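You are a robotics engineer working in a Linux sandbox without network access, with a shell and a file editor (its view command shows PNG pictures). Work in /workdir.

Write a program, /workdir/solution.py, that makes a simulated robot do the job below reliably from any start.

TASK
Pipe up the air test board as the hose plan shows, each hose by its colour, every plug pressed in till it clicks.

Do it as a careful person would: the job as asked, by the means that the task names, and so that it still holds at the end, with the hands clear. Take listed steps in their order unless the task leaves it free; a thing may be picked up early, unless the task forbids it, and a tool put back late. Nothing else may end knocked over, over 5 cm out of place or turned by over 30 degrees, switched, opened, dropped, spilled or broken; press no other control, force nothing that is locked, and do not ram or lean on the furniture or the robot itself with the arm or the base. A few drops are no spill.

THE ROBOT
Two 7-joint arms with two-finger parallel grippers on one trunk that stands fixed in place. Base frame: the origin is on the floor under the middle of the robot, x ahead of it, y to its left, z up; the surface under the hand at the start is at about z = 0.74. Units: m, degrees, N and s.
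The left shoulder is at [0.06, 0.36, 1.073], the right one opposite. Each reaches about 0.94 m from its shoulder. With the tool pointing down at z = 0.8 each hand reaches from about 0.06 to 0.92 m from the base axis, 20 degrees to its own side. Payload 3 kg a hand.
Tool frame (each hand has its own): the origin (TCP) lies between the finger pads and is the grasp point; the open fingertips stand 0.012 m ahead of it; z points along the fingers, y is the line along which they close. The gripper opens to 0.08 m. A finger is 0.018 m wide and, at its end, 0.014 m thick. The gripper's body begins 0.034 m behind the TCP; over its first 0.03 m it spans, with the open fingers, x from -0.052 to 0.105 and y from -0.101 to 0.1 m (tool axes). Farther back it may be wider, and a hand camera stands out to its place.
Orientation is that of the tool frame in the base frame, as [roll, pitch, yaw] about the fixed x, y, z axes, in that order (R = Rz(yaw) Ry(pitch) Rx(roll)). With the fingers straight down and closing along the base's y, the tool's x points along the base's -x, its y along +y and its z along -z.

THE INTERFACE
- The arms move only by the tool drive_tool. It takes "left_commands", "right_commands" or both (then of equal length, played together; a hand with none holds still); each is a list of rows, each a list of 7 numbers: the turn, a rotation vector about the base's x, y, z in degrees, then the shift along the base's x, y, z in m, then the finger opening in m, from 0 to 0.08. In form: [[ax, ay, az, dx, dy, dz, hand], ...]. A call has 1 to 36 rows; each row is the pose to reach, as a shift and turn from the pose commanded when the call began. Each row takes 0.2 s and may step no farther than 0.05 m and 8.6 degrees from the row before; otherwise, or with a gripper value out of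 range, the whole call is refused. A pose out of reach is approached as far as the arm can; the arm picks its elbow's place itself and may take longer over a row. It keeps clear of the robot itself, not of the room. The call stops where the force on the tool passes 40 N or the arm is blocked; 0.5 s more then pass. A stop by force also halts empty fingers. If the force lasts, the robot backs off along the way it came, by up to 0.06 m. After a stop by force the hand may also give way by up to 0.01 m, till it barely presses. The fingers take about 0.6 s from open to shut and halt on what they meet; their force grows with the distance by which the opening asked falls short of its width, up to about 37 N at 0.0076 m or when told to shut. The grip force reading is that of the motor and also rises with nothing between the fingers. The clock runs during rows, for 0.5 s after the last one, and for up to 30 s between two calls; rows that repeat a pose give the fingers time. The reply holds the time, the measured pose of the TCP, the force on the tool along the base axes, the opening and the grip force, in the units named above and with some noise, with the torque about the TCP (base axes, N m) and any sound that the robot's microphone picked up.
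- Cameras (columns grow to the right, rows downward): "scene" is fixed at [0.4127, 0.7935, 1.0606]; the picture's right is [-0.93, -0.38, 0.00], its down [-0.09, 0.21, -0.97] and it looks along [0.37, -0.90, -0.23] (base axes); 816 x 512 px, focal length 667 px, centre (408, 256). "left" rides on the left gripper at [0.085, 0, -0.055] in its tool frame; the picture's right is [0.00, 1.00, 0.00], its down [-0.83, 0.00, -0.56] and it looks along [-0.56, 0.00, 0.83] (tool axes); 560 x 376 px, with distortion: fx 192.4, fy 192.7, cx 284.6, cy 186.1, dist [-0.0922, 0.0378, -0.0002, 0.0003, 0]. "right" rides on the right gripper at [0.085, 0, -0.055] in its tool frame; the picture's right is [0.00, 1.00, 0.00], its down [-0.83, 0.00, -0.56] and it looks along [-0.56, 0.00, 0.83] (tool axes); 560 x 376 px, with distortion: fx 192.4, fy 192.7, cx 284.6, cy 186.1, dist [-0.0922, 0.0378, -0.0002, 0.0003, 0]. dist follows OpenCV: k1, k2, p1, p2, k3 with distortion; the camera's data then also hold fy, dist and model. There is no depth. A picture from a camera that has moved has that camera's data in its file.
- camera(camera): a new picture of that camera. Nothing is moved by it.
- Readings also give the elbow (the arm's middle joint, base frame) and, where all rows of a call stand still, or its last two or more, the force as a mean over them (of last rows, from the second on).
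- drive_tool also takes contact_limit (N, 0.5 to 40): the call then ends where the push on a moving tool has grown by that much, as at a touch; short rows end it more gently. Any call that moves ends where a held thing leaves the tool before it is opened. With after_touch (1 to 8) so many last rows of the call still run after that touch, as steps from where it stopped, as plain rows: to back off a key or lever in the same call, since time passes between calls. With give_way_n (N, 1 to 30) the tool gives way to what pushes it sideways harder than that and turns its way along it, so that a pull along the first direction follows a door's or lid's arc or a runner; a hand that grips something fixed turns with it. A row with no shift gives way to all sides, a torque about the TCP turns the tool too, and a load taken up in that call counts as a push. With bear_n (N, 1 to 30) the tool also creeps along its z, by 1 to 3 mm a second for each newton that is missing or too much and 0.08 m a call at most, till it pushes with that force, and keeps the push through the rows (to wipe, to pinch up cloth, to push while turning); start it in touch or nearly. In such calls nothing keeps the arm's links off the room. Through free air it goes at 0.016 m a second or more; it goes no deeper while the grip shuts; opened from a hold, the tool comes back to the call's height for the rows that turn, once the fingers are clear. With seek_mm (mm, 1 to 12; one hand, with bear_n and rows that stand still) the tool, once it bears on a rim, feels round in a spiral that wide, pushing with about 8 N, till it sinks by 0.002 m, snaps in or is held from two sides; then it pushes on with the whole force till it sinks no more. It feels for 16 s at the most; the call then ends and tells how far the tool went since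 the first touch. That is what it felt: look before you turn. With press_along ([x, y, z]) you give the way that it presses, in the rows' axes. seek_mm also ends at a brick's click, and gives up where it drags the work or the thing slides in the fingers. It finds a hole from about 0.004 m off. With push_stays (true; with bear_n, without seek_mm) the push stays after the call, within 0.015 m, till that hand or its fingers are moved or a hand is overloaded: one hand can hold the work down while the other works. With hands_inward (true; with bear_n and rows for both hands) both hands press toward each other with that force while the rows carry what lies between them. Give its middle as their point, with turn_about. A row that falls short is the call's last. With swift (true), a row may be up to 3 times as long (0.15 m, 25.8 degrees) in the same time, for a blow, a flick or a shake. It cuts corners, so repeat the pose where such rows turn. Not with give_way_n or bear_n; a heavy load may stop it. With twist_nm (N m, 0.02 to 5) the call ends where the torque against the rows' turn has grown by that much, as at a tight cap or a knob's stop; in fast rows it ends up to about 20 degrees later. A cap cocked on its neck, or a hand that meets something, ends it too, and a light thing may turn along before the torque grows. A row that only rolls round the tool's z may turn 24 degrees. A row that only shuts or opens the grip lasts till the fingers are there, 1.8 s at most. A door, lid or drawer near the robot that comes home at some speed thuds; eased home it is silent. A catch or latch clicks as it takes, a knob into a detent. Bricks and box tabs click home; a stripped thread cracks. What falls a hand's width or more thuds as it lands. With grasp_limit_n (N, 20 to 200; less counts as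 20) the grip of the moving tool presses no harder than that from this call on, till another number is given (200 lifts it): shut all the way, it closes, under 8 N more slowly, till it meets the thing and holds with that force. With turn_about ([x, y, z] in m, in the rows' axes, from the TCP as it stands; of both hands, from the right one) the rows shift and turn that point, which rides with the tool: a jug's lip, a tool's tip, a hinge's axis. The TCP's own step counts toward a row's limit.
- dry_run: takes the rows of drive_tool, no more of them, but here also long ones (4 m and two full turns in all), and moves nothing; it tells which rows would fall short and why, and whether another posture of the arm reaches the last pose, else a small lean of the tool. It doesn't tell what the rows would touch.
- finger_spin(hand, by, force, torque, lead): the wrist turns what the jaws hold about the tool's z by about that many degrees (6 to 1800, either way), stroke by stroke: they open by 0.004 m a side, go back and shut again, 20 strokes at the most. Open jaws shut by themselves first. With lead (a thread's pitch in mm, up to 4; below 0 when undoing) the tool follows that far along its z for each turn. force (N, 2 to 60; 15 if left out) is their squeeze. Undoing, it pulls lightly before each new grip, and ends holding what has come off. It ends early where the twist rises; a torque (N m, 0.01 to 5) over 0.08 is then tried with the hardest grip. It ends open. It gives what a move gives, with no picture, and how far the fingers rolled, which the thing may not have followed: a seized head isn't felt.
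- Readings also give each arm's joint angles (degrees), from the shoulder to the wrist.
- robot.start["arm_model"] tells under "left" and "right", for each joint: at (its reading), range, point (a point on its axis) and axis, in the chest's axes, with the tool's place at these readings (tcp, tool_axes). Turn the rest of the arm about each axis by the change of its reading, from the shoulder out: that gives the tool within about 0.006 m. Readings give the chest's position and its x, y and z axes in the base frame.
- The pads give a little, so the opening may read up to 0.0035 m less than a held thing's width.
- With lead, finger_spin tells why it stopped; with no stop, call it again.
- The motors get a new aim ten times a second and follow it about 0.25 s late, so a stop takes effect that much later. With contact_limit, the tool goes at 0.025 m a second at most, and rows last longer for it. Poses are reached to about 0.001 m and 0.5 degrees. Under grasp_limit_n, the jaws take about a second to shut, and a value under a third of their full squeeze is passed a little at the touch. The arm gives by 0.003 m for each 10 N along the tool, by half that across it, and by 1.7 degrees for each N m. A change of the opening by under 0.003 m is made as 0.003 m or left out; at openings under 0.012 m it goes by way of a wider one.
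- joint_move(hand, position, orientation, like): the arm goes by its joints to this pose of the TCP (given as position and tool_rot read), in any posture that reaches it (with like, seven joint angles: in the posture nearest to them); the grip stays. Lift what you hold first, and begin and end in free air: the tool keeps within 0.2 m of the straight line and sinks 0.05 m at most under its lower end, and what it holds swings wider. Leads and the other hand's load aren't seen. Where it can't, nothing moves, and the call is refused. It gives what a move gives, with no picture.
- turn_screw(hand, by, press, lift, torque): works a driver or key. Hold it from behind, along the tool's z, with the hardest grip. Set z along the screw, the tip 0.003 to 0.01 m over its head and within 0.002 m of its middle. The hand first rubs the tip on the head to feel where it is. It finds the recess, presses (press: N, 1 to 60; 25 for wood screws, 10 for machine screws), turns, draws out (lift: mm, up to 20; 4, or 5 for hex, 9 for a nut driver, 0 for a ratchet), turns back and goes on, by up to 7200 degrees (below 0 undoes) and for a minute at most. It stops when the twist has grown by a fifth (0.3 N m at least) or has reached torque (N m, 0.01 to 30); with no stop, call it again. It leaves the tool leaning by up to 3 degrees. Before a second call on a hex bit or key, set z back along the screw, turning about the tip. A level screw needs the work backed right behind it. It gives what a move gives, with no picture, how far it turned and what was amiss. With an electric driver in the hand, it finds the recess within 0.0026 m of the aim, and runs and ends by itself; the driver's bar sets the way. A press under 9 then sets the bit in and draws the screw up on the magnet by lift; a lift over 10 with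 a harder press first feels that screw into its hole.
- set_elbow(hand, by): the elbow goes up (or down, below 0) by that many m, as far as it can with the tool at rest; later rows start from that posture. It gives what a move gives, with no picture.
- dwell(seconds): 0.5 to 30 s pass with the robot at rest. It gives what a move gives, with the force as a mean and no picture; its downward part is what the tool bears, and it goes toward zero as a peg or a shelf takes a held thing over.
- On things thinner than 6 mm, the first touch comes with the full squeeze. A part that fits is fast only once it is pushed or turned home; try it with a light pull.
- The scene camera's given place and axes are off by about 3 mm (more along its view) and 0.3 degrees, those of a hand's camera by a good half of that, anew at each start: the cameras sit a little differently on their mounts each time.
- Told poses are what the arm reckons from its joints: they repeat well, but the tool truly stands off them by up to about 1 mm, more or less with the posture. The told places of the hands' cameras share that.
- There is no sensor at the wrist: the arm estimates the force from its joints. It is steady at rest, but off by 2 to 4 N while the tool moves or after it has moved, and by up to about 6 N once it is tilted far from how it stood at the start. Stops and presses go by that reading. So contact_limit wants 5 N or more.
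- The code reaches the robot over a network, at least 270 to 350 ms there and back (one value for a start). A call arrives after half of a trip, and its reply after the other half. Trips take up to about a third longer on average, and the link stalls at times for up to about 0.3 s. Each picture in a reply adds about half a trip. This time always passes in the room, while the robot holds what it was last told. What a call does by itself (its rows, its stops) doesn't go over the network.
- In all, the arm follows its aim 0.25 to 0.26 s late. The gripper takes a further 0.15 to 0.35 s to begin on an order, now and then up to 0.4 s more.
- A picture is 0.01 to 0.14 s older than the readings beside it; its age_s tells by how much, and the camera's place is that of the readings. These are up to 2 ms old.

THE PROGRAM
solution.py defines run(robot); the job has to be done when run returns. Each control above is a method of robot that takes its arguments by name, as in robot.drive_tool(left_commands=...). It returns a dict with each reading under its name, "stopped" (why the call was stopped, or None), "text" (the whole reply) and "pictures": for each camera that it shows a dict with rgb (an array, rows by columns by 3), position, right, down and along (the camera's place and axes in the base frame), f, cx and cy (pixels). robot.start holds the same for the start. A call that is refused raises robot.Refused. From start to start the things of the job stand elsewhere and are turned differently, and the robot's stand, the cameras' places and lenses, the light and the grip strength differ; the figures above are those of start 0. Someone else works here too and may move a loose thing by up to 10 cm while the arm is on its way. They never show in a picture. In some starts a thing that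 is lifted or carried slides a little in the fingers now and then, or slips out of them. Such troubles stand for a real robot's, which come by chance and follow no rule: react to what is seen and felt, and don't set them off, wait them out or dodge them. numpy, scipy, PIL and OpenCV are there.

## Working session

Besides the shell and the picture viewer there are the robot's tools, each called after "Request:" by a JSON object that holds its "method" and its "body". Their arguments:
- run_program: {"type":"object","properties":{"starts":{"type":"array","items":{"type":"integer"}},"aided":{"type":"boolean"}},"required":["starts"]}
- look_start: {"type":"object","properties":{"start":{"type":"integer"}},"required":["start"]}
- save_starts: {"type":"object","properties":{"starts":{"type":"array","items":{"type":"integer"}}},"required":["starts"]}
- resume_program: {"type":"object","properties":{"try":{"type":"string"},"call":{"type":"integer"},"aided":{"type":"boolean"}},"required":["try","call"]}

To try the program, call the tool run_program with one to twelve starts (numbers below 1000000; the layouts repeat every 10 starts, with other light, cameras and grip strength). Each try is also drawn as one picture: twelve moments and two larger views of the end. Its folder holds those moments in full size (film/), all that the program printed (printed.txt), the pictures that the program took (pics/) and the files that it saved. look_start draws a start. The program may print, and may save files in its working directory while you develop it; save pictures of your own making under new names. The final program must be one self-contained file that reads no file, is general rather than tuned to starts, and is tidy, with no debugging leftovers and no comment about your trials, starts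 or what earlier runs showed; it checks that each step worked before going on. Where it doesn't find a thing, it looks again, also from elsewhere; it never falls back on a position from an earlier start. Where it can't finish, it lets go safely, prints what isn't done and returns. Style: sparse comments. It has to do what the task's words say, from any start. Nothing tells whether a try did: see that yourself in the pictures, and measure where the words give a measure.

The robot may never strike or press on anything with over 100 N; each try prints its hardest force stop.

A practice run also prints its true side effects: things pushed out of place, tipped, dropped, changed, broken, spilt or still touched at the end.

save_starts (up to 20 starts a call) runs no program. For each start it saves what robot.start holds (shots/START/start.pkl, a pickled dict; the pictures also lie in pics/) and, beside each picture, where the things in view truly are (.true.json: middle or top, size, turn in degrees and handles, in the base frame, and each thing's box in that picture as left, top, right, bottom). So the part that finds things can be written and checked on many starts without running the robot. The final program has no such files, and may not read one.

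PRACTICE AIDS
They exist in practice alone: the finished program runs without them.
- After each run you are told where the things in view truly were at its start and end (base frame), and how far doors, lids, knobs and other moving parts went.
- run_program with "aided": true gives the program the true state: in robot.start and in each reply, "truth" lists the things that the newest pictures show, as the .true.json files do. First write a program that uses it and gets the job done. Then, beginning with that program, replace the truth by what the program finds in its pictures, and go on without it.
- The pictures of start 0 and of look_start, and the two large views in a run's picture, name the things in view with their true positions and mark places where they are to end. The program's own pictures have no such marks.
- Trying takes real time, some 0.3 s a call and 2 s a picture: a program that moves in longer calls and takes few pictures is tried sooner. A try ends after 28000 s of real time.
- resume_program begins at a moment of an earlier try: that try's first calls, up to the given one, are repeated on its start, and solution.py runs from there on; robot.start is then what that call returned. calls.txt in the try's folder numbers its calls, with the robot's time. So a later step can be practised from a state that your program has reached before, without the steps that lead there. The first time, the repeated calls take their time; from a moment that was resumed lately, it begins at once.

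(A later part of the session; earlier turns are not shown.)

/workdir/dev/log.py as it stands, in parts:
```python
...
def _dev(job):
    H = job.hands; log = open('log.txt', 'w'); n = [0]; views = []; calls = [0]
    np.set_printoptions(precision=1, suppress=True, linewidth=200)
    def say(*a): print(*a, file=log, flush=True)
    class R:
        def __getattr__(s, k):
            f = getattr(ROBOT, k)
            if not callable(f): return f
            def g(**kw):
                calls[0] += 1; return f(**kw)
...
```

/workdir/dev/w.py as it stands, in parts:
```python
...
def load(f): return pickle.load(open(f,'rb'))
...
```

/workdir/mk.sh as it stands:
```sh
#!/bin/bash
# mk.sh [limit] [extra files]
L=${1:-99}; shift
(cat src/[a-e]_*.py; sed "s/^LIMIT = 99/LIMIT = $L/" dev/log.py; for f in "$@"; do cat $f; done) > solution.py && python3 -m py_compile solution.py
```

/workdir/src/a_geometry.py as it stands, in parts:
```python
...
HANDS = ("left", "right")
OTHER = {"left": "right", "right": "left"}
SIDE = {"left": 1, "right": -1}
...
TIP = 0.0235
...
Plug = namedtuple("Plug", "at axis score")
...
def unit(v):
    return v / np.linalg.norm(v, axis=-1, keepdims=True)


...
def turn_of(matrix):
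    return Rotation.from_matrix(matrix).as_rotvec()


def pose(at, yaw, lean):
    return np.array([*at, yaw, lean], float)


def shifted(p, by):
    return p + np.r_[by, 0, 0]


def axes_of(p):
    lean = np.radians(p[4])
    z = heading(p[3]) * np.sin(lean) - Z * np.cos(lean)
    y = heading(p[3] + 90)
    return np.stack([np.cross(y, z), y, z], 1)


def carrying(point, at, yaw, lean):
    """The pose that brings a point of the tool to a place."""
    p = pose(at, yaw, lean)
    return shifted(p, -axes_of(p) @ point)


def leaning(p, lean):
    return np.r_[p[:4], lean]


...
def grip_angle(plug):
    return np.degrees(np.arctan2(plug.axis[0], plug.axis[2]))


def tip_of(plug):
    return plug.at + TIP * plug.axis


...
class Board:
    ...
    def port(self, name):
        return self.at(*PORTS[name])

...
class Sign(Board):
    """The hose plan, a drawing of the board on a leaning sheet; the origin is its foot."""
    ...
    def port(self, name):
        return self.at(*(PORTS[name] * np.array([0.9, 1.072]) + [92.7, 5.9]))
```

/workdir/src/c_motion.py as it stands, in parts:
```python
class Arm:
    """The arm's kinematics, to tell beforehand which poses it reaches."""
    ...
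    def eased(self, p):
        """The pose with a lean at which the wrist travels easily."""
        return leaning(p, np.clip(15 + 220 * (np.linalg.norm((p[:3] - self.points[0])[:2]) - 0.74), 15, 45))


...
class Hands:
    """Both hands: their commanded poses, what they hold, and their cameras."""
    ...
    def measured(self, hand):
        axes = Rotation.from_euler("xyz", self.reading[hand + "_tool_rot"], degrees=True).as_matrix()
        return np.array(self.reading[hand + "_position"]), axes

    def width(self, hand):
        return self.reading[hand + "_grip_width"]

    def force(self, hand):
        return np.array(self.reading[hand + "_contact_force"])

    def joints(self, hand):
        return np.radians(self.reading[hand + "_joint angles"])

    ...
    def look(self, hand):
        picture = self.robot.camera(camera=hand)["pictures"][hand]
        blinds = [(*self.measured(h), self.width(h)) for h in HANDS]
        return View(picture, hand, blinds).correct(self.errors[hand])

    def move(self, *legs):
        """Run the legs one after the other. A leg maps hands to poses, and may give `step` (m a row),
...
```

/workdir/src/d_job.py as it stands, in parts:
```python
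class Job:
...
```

View /workdir/v/a.png

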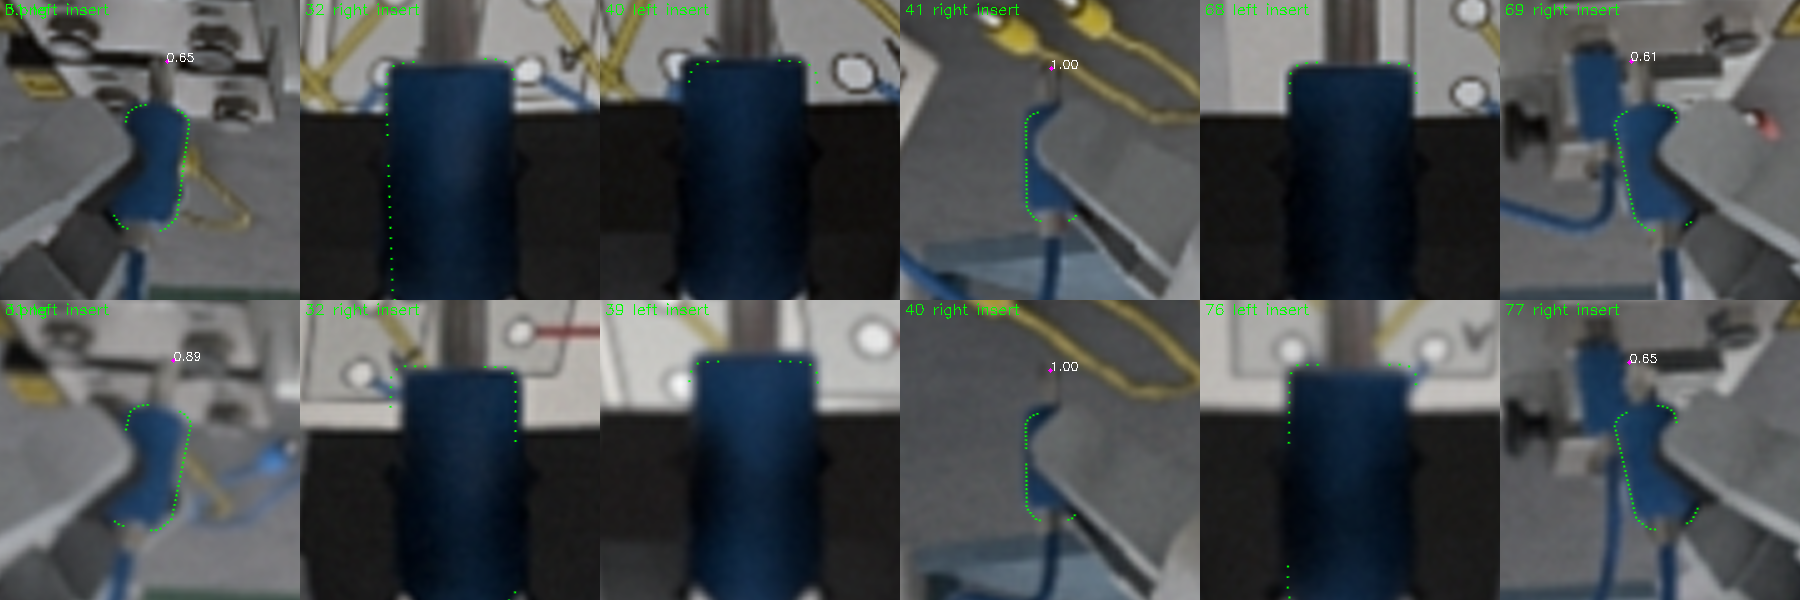

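```bash
cd /workdir && cat > dev/resume.py <<'EOF'
# resume.py run call  -> prints a hook that restores the job's state
import sys,glob,pickle,base64
run=glob.glob('runs/'+sys.argv[1]+'*')[0]; n=int(sys.argv[2])
S=pickle.load(open(f'{run}/s{n:04d}.pkl','rb')); st=pickle.load(open('shots/0/start.pkl','rb'))
S['start']={k:st[k] for k in ('arm_model','chest position')}
print(f'''
import base64
_S = pickle.loads(base64.b64decode({base64.b64encode(pickle.dumps(S))!r}))
CALL0 = {n}
_arm = Arm.__init__
Arm.__init__ = lambda s, start, h: _arm(s, start if 'arm_model' in start else _S['start'], h)
_hands = Hands.__init__
def _hnew(s, robot):
    if 'left_position' not in robot.start:
        robot.start.update({{k: v for k, v in robot.dwell(seconds=0.5).items() if k != 'pictures'}})
    _hands(s, robot)
Hands.__init__ = _hnew
def HOOK(job):
    H = job.hands; H.aim, H.opening, H.errors = _S['aim'], _S['opening'], _S['errors']
    for h, x in _S['held'].items(): job.held[h] = x and Plug(*x)
    job.link, job.seated, job.plan = _S['link'], _S['seated'], _S['plan']
    job.board, job.sign = Board(*_S['board']), Sign(*_S['sign'])
    for k, x in _S.get('extra', {{}}).items(): setattr(job, k, x)
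    job.survey = lambda: None
''')
EOF
sed -i "s/calls = \[0\]/calls = [globals().get('CALL0', 0)]/" dev/log.py
python3 dev/resume.py 014_start1 77 > v/hook.py
cat > v/exp.py <<'EOF'
def _run(robot):
    job=Job(robot); H=job.hands; hand='left'; plug=job.held[hand]; port=job.board.port('2 A'); yaw=-5
    mouth=carrying(tip_of(plug),port,yaw,grip_angle(plug))
    def rep(cmd):
        at,axes=H.measured(hand); T=[t for t in H.reading.get('truth',[]) if 'plug' in t['name'] and np.linalg.norm(np.array(t['centre'])-port)<0.04]
        print(round(cmd*1000,1),'got',np.round((at-mouth[:3])*1000,1),'F',H.force(hand),'w',H.width(hand),H.reading['left_grip_force'],H.heard[-1:] ,[(t['centre'],t['tilt']) for t in T])
    job.move({hand:shifted(mouth,0.004*Z),'step':0.01,'wait':1})
    for d in (0.009,0.014,0.018,0.022):
        job.move({hand:shifted(mouth,-d*Z),'step':0.004,'wait':2}); rep(-d)
    H.look('right')
    depth=mouth[2]-H.measured(hand)[0][2]
    job.move({hand:shifted(mouth,-depth*Z),'step':0.006}); job.held[hand]=None
    corner=np.array([0.009,0,0.012])
    up=carrying(corner,port+(TIP+0.0171+0.002-depth)*Z,yaw,grip_angle(plug))
    job.move({'grip':{hand:0.02},'wait':4},{hand:up,'step':0.012,'wait':1}); H.look('right'); H.look('left'); rep(0)
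    job.move({'grip':{hand:0.0},'wait':4}); H.look('right'); rep(0)
    mouth=up
    for d in (0.006,0.012,0.016,0.019,0.022,0.025):
        job.move({hand:shifted(up,-d*Z),'step':0.004,'wait':2}); rep(-d)
        if H.heard: break
    H.look('right'); H.look('left')
EOF
./mk.sh 99 v/hook.py v/exp.py
```

```text
(no output)
```

Request:
{"method": "resume_program", "body": {"try": "runs/014_start1", "call": 77, "aided": true}}

```text
start 1: the program ran to its end; ended at 192 s after 20 calls; force stops 0; side effects: ab blue5 a is still touched; ab blue5 b is still touched; ab blue5 is still touched; picture: runs/015_start1/film.png
truly, at the start (base frame, m): blue air hose middle [0.663, 0.309, 0.743]; blue hose plug middle [0.666, 0.208, 0.747], turned 13.0 degrees; blue hose plug middle [0.703, 0.216, 0.747], turned -168.0 degrees; blue air hose middle [0.681, -0.43, 0.744]; blue hose plug middle [0.709, -0.334, 0.747], turned 154.0 degrees; blue hose plug middle [0.737, -0.345, 0.747], turned 154.0 degrees; blue air hose middle [0.849, -0.392, 0.743]; blue hose plug middle [0.848, -0.291, 0.747], turned -10.0 degrees; blue hose plug middle [0.885, -0.298, 0.747], turned 169.0 degrees; yellow air hose middle [0.641, -0.405, 0.744]; yellow hose plug middle [0.618, -0.304, 0.747], turned 5.0 degrees; yellow hose plug middle [0.65, -0.309, 0.747], turned 6.0 degrees; yellow air hose middle [0.796, 0.31, 0.743]; yellow hose plug middle [0.761, 0.215, 0.747], turned -7.0 degrees; yellow hose plug middle [0.798, 0.209, 0.747], turned 169.0 degrees; yellow air hose middle [0.862, 0.265, 0.743]
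truly, at the end (base frame, m): blue air hose middle [0.765, 0.013, 0.886]; blue hose plug middle [0.706, -0.054, 0.808], turned -86.0 degrees; blue hose plug middle [0.813, 0.086, 0.808], turned 151.0 degrees; blue air hose middle [0.681, -0.43, 0.744]; blue hose plug middle [0.709, -0.334, 0.747], turned 154.0 degrees; blue hose plug middle [0.737, -0.345, 0.747], turned 154.0 degrees; blue air hose middle [0.786, -0.134, 0.897]; blue hose plug middle [0.777, -0.222, 0.91], turned 84.0 degrees; blue hose plug middle [0.707, -0.111, 0.812], turned -55.0 degrees; yellow air hose middle [0.641, -0.405, 0.744]; yellow hose plug middle [0.618, -0.304, 0.747], turned 5.0 degrees; yellow hose plug middle [0.65, -0.309, 0.747], turned 6.0 degrees; yellow air hose middle [0.796, 0.31, 0.743]; yellow hose plug middle [0.761, 0.215, 0.747], turned -7.0 degrees; yellow hose plug middle [0.798, 0.209, 0.747], turned 169.0 degrees; yellow air hose middle [0.862, 0.265, 0.743]
-9.0 got [ 0.9  0.6 -4.9] F [ 3.2 -0.6  5.9] w 0.0126 34.9 [] [([0.707, -0.11, 0.817], 3)]
-14.0 got [ 0.6  0.5 -7.9] F [1.6 0.6 9.6] w 0.0126 34.6 [] [([0.707, -0.11, 0.814], 3)]
-18.0 got [ 0.7  0.5 -8.7] F [ 0.2  1.6 14.5] w 0.0126 35.2 [] [([0.707, -0.11, 0.813], 3)]
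-22.0 got [ 0.5  0.5 -9.7] F [-2.1  3.6 20.6] w 0.0126 35.3 [] [([0.707, -0.11, 0.812], 2)]
0 got [ 8.6  0.2 17.2] F [-0.5 -0.5 -1.3] w 0.0199 0.1 [] [([0.707, -0.11, 0.812], 2)]
0 got [ 8.5  0.2 17. ] F [-0.6 -0.5 -1.4] w 0.005 35.0 [] [([0.707, -0.11, 0.812], 2)]
-6.0 got [-0.1 -0.3  0.7] F [-2.   1.8  8.5] w 0.0048 34.9 [] [([0.707, -0.11, 0.812], 2)]
-12.0 got [ 0.1 -0.7  0.3] F [-3.4  1.7 17.7] w 0.0053 35.3 [] [([0.707, -0.11, 0.812], 3)]
-16.0 got [ 0.5 -1.3  0.2] F [-4.8  3.5 23.9] w 0.0053 35.1 [] [([0.707, -0.111, 0.812], 4)]
-19.0 got [ 0.6 -1.5 -0. ] F [-5.3  3.2 28.7] w 0.0053 35.0 [] [([0.707, -0.111, 0.812], 5)]
-22.0 got [ 0.1 -1.8 -0.7] F [-4.7  3.3 31.4] w 0.0055 35.4 [] [([0.707, -0.111, 0.812], 5)]
-25.0 got [ 0.3 -2.1 -1. ] F [-7.4  4.9 36.1] w 0.0055 35.4 [] [([0.707, -0.111, 0.812], 5)]
```

```bash
cd /workdir && cat > v/exp.py <<'EOF'
def _run(robot):
    job=Job(robot); H=job.hands; hand='left'; plug=job.held[hand]; port=job.board.port('2 A'); yaw=-5
    mouth=carrying(tip_of(plug),port,yaw,grip_angle(plug)); data=[]
    def rep(cmd):
        at,axes=H.measured(hand); T=[t for t in H.reading.get('truth',[]) if 'plug' in t['name'] and np.linalg.norm(np.array(t['centre'])-port)<0.04]
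        print(np.round((cmd[:3]-mouth[:3])*1000,1),'got',np.round((at-mouth[:3])*1000,1),'F',H.force(hand),H.heard[-1:] ,[(t['centre'],t['tilt']) for t in T])
        data.append((H.joints(hand),at-cmd[:3],turn_of(axes@axes_of(cmd).T),H.force(hand),H.reading['left_moment']))
    p=shifted(mouth,0.004*Z); job.move({hand:p,'step':0.01,'wait':2}); rep(p)
    r=unit((port-job.arms[hand].points[0])*[1,1,0])
    for d in (0.006,0.009,0.012,0.014,0.016,0.018,0.020,0.022,0.024,0.026):
        p=shifted(mouth,-d*Z-0.33*max(0,d-0.008)*r)
        job.move({hand:p,'step':0.004,'wait':2}); rep(p)
        if H.heard and d>0.023: break
    pickle.dump(data,open('push.pkl','wb'))
EOF
./mk.sh 99 v/hook.py v/exp.py
```

```text
(no output)
```

Request:
{"method": "resume_program", "body": {"try": "runs/014_start1", "call": 77, "aided": true}}

```text
start 1: the program ran to its end; ended at 182 s after 11 calls; force stops 0; side effects: ab blue5 a is still touched; ab blue5 b is still touched; picture: runs/016_start1/film.png
truly, at the start (base frame, m): blue air hose middle [0.663, 0.309, 0.743]; blue hose plug middle [0.666, 0.208, 0.747], turned 13.0 degrees; blue hose plug middle [0.703, 0.216, 0.747], turned -168.0 degrees; blue air hose middle [0.681, -0.43, 0.744]; blue hose plug middle [0.709, -0.334, 0.747], turned 154.0 degrees; blue hose plug middle [0.737, -0.345, 0.747], turned 154.0 degrees; blue air hose middle [0.849, -0.392, 0.743]; blue hose plug middle [0.848, -0.291, 0.747], turned -10.0 degrees; blue hose plug middle [0.885, -0.298, 0.747], turned 169.0 degrees; yellow air hose middle [0.641, -0.405, 0.744]; yellow hose plug middle [0.618, -0.304, 0.747], turned 5.0 degrees; yellow hose plug middle [0.65, -0.309, 0.747], turned 6.0 degrees; yellow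 air hose middle [0.796, 0.31, 0.743]; yellow hose plug middle [0.761, 0.215, 0.747], turned -7.0 degrees; yellow hose plug middle [0.798, 0.209, 0.747], turned 169.0 degrees; yellow air hose middle [0.862, 0.265, 0.743]
truly, at the end (base frame, m): blue air hose middle [0.765, 0.013, 0.886]; blue hose plug middle [0.706, -0.054, 0.808], turned -86.0 degrees; blue hose plug middle [0.813, 0.086, 0.808], turned 151.0 degrees; blue air hose middle [0.681, -0.43, 0.744]; blue hose plug middle [0.709, -0.334, 0.747], turned 154.0 degrees; blue hose plug middle [0.737, -0.345, 0.747], turned 154.0 degrees; blue air hose middle [0.783, -0.133, 0.897]; blue hose plug middle [0.777, -0.223, 0.91], turned 84.0 degrees; blue hose plug middle [0.705, -0.11, 0.812], turned -54.0 degrees; yellow air hose middle [0.641, -0.405, 0.744]; yellow hose plug middle [0.618, -0.304, 0.747], turned 5.0 degrees; yellow hose plug middle [0.65, -0.309, 0.747], turned 6.0 degrees; yellow air hose middle [0.796, 0.31, 0.743]; yellow hose plug middle [0.761, 0.215, 0.747], turned -7.0 degrees; yellow hose plug middle [0.798, 0.209, 0.747], turned 169.0 degrees; yellow air hose middle [0.862, 0.265, 0.743]
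[0. 0. 4.] got [ 0.2 -0.1  4.7] F [ 1.7 -1.5  0.2] [] [([0.706, -0.111, 0.826], 6)]
[ 0.  0. -6.] got [ 0.8  0.6 -3.9] F [ 4.  -0.9  4. ] [] [([0.707, -0.11, 0.818], 3)]
[-0.3  0.2 -9. ] got [ 0.6  0.5 -4.9] F [2.4 0.1 7. ] [] [([0.707, -0.11, 0.817], 3)]
[ -1.1   0.8 -12. ] got [ 0.   0.6 -8.1] F [ 3.7 -0.9  5.1] [] [([0.706, -0.11, 0.814], 1)]
[ -1.6   1.2 -14. ] got [-0.4  0.7 -8.2] F [ 4.3 -0.5  7.3] [] [([0.706, -0.11, 0.814], 0)]
[ -2.1   1.6 -16. ] got [-0.6  0.5 -8.4] F [ 4.7  0.  10.1] [] [([0.706, -0.11, 0.813], 0)]
[ -2.7   1.9 -18. ] got [-0.8  1.  -9.2] F [ 4.5 -1.2 13. ] [] [([0.706, -0.11, 0.813], 1)]
[ -3.2   2.3 -20. ] got [-0.9  1.  -9.6] F [ 4.4 -1.2 15.4] [] [([0.706, -0.11, 0.812], 1)]
[ -3.7   2.7 -22. ] got [ -1.5   1.2 -10.2] F [ 5.7 -0.8 17.2] [] [([0.705, -0.11, 0.812], 2)]
[ -4.3   3.1 -24. ] got [ -1.6   1.3 -10.5] F [ 7.  -1.9 21. ] [] [([0.705, -0.11, 0.812], 2)]
[ -4.8   3.5 -26. ] got [ -1.7   1.4 -10.6] F [ 6.8 -1.6 22.7] [] [([0.705, -0.11, 0.812], 2)]
```

```bash
cd /workdir && cat > v/exp.py <<'EOF'
def _run(robot):
    job=Job(robot); H=job.hands; hand='left'; plug=job.held[hand]; port=job.board.port('2 A'); yaw=-5
    mouth=carrying(tip_of(plug),port,yaw,grip_angle(plug)); data=[]
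    def rep(cmd):
        at,axes=H.measured(hand); T=[t for t in H.reading.get('truth',[]) if 'plug' in t['name'] and np.linalg.norm(np.array(t['centre'])-port)<0.04]
        print(np.round((cmd[:3]-mouth[:3])*1000,1),'got',np.round((at-mouth[:3])*1000,1),'F',H.force(hand),H.width(hand),H.heard[-1:] ,[(t['centre'],t['tilt']) for t in T])
        data.append((H.joints(hand),at-cmd[:3],turn_of(axes@axes_of(cmd).T),H.force(hand),H.reading['left_moment']))
    p=shifted(mouth,0.004*Z); job.move({hand:p,'step':0.01,'wait':2})
    r=unit((port-job.arms[hand].points[0])*[1,1,0])
    for d in (0.009,0.018):
        p=shifted(mouth,-d*Z-0.2*max(0,d-0.008)*r)
        job.move({hand:p,'step':0.004,'wait':2}); rep(p)
    depth=mouth[2]-H.measured(hand)[0][2]
    job.move({hand:shifted(mouth,-depth*Z),'step':0.006}); job.held[hand]=None
    up=carrying(np.array([0.009,0,0.012]),port+(TIP+0.0171+0.002-depth)*Z,yaw,grip_angle(plug))
    job.move({'grip':{hand:0.02},'wait':4},{hand:up,'step':0.012,'wait':1})
    job.move({'grip':{hand:0.0},'wait':4}); mouth=up; rep(up); H.look('right')
    for d in (0.008,0.012,0.015,0.017,0.019,0.021,0.023,0.025,0.027):
        p=shifted(up,-d*Z-0.22*d*r)
        job.move({hand:p,'step':0.004,'wait':2}); rep(p)
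        if H.heard: break
    H.look('right'); H.look('left')
    pickle.dump(data,open('push.pkl','wb'))
EOF
./mk.sh 99 v/hook.py v/exp.py
```

```text
(no output)
```

Request:
{"method": "resume_program", "body": {"try": "runs/014_start1", "call": 77, "aided": true}}

```text
start 1: the program ran to its end; ended at 183 s after 12 calls; force stops 0; side effects: ab blue5 a is still touched; ab blue5 b is still touched; ab blue5 is still touched; picture: runs/017_start1/film.png
truly, at the start (base frame, m): blue air hose middle [0.663, 0.309, 0.743]; blue hose plug middle [0.666, 0.208, 0.747], turned 13.0 degrees; blue hose plug middle [0.703, 0.216, 0.747], turned -168.0 degrees; blue air hose middle [0.681, -0.43, 0.744]; blue hose plug middle [0.709, -0.334, 0.747], turned 154.0 degrees; blue hose plug middle [0.737, -0.345, 0.747], turned 154.0 degrees; blue air hose middle [0.849, -0.392, 0.743]; blue hose plug middle [0.848, -0.291, 0.747], turned -10.0 degrees; blue hose plug middle [0.885, -0.298, 0.747], turned 169.0 degrees; yellow air hose middle [0.641, -0.405, 0.744]; yellow hose plug middle [0.618, -0.304, 0.747], turned 5.0 degrees; yellow hose plug middle [0.65, -0.309, 0.747], turned 6.0 degrees; yellow air hose middle [0.796, 0.31, 0.743]; yellow hose plug middle [0.761, 0.215, 0.747], turned -7.0 degrees; yellow hose plug middle [0.798, 0.209, 0.747], turned 169.0 degrees; yellow air hose middle [0.862, 0.265, 0.743]
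truly, at the end (base frame, m): blue air hose middle [0.765, 0.013, 0.886]; blue hose plug middle [0.706, -0.054, 0.808], turned -86.0 degrees; blue hose plug middle [0.813, 0.086, 0.808], turned 151.0 degrees; blue air hose middle [0.681, -0.43, 0.744]; blue hose plug middle [0.709, -0.334, 0.747], turned 154.0 degrees; blue hose plug middle [0.737, -0.345, 0.747], turned 154.0 degrees; blue air hose middle [0.784, -0.134, 0.894]; blue hose plug middle [0.778, -0.223, 0.909], turned 84.0 degrees; blue hose plug middle [0.706, -0.11, 0.808], turned -56.0 degrees; yellow air hose middle [0.641, -0.405, 0.744]; yellow hose plug middle [0.618, -0.304, 0.747], turned 5.0 degrees; yellow hose plug middle [0.65, -0.309, 0.747], turned 6.0 degrees; yellow air hose middle [0.796, 0.31, 0.743]; yellow hose plug middle [0.761, 0.215, 0.747], turned -7.0 degrees; yellow hose plug middle [0.798, 0.209, 0.747], turned 169.0 degrees; yellow air hose middle [0.862, 0.265, 0.743]
[-0.2  0.1 -9. ] got [ 0.8  0.6 -5.2] F [ 2.5 -0.8  6.4] 0.0126 [] [([0.707, -0.11, 0.817], 3)]
[ -1.6   1.2 -18. ] got [ 0.1  0.7 -9.3] F [ 4.4 -1.2 13.9] 0.0126 [] [([0.707, -0.11, 0.813], 2)]
[0. 0. 0.] got [-0.3  0.5  0.5] F [ 0.3 -1.4 -2.9] 0.005 [] [([0.707, -0.11, 0.813], 2)]
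[-1.4  1.  -8. ] got [-0.5  0.6  0.5] F [ 0.8 -0.6 10.3] 0.005 [] [([0.707, -0.11, 0.813], 2)]
[ -2.1   1.6 -12. ] got [-1.4  0.6 -0.2] F [ 1.3 -0.4 15.6] 0.005 [] [([0.706, -0.11, 0.812], 1)]
[ -2.7   1.9 -15. ] got [-1.7  0.6 -4.7] F [ 1.2 -2.4 15.2] 0.005 ['heard: snap'] [([0.706, -0.11, 0.808], 1)]
```

```bash
cd /workdir && cat > v/exp.py <<'EOF'
def _run(robot):
    import re
    hands=Hands(robot); hands.move({h:hands.arms[h].home for h in HANDS},{'grip':{h:0.013 for h in HANDS},'wait':3})
    out=[]; rng=np.random.default_rng(0)
    for i in range(140):
        w=HANDS[i%2]; o=OTHER[w]; s=SIDE[o]
        lean=rng.choice([14,45]); yaw=-SIDE[w]*rng.uniform(-25,40)
        work=pose((0.69,rng.uniform(-0.05,0.05),0.85),yaw,lean)
        p=pose(work[:3]+[rng.uniform(-0.08,0.12),0,rng.uniform(0.02,0.14)],-s*rng.uniform(55,90),rng.uniform(8,38))
        ys=np.arange(0.24,-0.03,-0.01)
        seq=[{w:hands.arms[w].eased(shifted(work,0.1*Z)),o:leaning(shifted(p,0.33*s*Y),10)},{w:work,o:shifted(p,0.3*s*Y)}]+[{w:work,o:shifted(p,y*s*Y)} for y in ys]
        cmd={h+'_commands':[[*np.degrees(turn_of(axes_of(q[h])@hands.aim[h][1].T)),*(q[h][:3]-hands.aim[h][0]),0.013] for q in seq] for h in HANDS}
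        t=robot.dry_run(**cmd)['text']; out.append((w,seq,t))
    pickle.dump(out,open('gap.pkl','wb'))
EOF
./mk.sh 99 v/exp.py
```

```text
(no output)
```

Request:
{"method": "resume_program", "body": {"try": "runs/012_start0", "call": 0, "aided": true}}

```text
refused: call: 1 to 74 in that try
```

```bash
cd /workdir && ls && wc -l src/* && cat src/a_geometry.py && cat mk.sh
```

```text
__pycache__
dev
mk.sh
pics
runs
shots
solution.py
src
start0
v
  148 src/a_geometry.py
  328 src/b_vision.py
  186 src/c_motion.py
  339 src/d_job.py
 1001 total
"""Pipe up the air test board.

One hand lifts a hose by a plug, the other catches the plug that dangles, and each presses its
plug home: first the valve end, then the cylinder end.

A pose is (x, y, z, yaw, lean): the fingers close level, and point `lean` degrees from straight
down toward the heading `yaw`. A held plug stands upright when the lean equals its grip angle.
"""
import functools
import itertools
from collections import namedtuple

import cv2
import numpy as np
from scipy.optimize import least_squares
from scipy.spatial.transform import Rotation

HANDS = ("left", "right")
OTHER = {"left": "right", "right": "left"}
SIDE = {"left": 1, "right": -1}
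COLOURS = ("blue", "yellow", "red")
X, Y, Z = np.eye(3)
MM = 0.001
TABLE = 0.74

# The board's make, in mm from the mouth of port 1 B.
PORT_HEIGHT = 0.058
PORTS = {
    "1 A": (42, 0), "2 A": (42, -56), "3 A": (42, -112),
    "1 B": (0, 0), "2 B": (0, -56), "3 B": (0, -112),
    "GATE OUT": (148, 140), "SLIDE OUT": (148, 20), "PUSHER OUT": (148, -100),
    "GATE BACK": (148, 98), "SLIDE BACK": (148, -22), "PUSHER BACK": (148, -142),
    "AIR": (20, 136), "P": (20, 66),
}
PLATE = (-48, 201, -192, 177, -58, -47)
ANVIL = (-13, 41, 46, 84, -58, -9)
BLOCKS = (
    PLATE, ANVIL, (-35, 55, -131, 22, -58, -9), (-25, 60, 110, 157, -58, -8),
    (121, 162, -178, 156, -58, -9),
)
SHEET = (0, 302, -211, 211, -150, 0)

# The plug's make, along its axis from the middle: tip, and the barrel's rims with their radii.
TIP = 0.0235
RIMS = ((0.0095, 0.0061), (0.0084, 0.007), (-0.0145, 0.007), (-0.0171, 0.005))
SEAT = 0.010
GRIP = np.array([-0.001, 0, 0.012])
HANG = {"blue": 0.26, "yellow": 0.26, "red": 0.145}
LOOSE = 0.024

Plug = namedtuple("Plug", "at axis score")


class Trouble(Exception):
    pass


def unit(v):
    return v / np.linalg.norm(v, axis=-1, keepdims=True)


def heading(yaw):
    return np.array([np.cos(np.radians(yaw)), np.sin(np.radians(yaw)), 0.0])


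def yaw_of(v):
    return np.degrees(np.arctan2(v[1], v[0]))


def turned(vector):
    return cv2.Rodrigues(np.asarray(vector, float))[0]


def turn_of(matrix):
    return Rotation.from_matrix(matrix).as_rotvec()


def pose(at, yaw, lean):
    return np.array([*at, yaw, lean], float)


def shifted(p, by):
    return p + np.r_[by, 0, 0]


def axes_of(p):
    lean = np.radians(p[4])
    z = heading(p[3]) * np.sin(lean) - Z * np.cos(lean)
    y = heading(p[3] + 90)
    return np.stack([np.cross(y, z), y, z], 1)


def carrying(point, at, yaw, lean):
    """The pose that brings a point of the tool to a place."""
    p = pose(at, yaw, lean)
    return shifted(p, -axes_of(p) @ point)


def leaning(p, lean):
    return np.r_[p[:4], lean]


def wound(hand, yaw):
    """The heading as the wrist of that hand can wind to it."""
    return SIDE[hand] * ((SIDE[hand] * yaw + 150) % 360 - 150)


def grip_axis(angle):
    return np.array([np.sin(np.radians(angle)), 0.0, np.cos(np.radians(angle))])


def grip_angle(plug):
    return np.degrees(np.arctan2(plug.axis[0], plug.axis[2]))


def tip_of(plug):
    return plug.at + TIP * plug.axis


def grid(origin, across, up, us, vs):
    return origin + us[:, None, None] * across + vs[None, :, None] * up


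class Board:
    def __init__(self, x, y, z, yaw, tilt=0):
        self.origin = np.array([x, y, z])
        self.yaw = yaw
        self.axes = turned(Z * np.radians(yaw)) @ turned(-Y * np.radians(tilt))

    def at(self, x, y, z=0):
        return self.origin + self.axes @ np.array([x, y, z]) * MM

    def port(self, name):
        return self.at(*PORTS[name])

    def local(self, points):
        return (points - self.origin) @ self.axes / MM


class Sign(Board):
    """The hose plan, a drawing of the board on a leaning sheet; the origin is its foot."""

    def __init__(self, x, y, yaw):
        super().__init__(x, y, TABLE + 0.002, yaw, 60)

    def port(self, name):
        return self.at(*(PORTS[name] * np.array([0.9, 1.072]) + [92.7, 5.9]))

#!/bin/bash
# mk.sh [limit] [extra files]
L=${1:-99}; shift
(cat src/[a-e]_*.py; sed "s/^LIMIT = 99/LIMIT = $L/" dev/log.py; for f in "$@"; do cat $f; done) > solution.py && python3 -m py_compile solution.py
```

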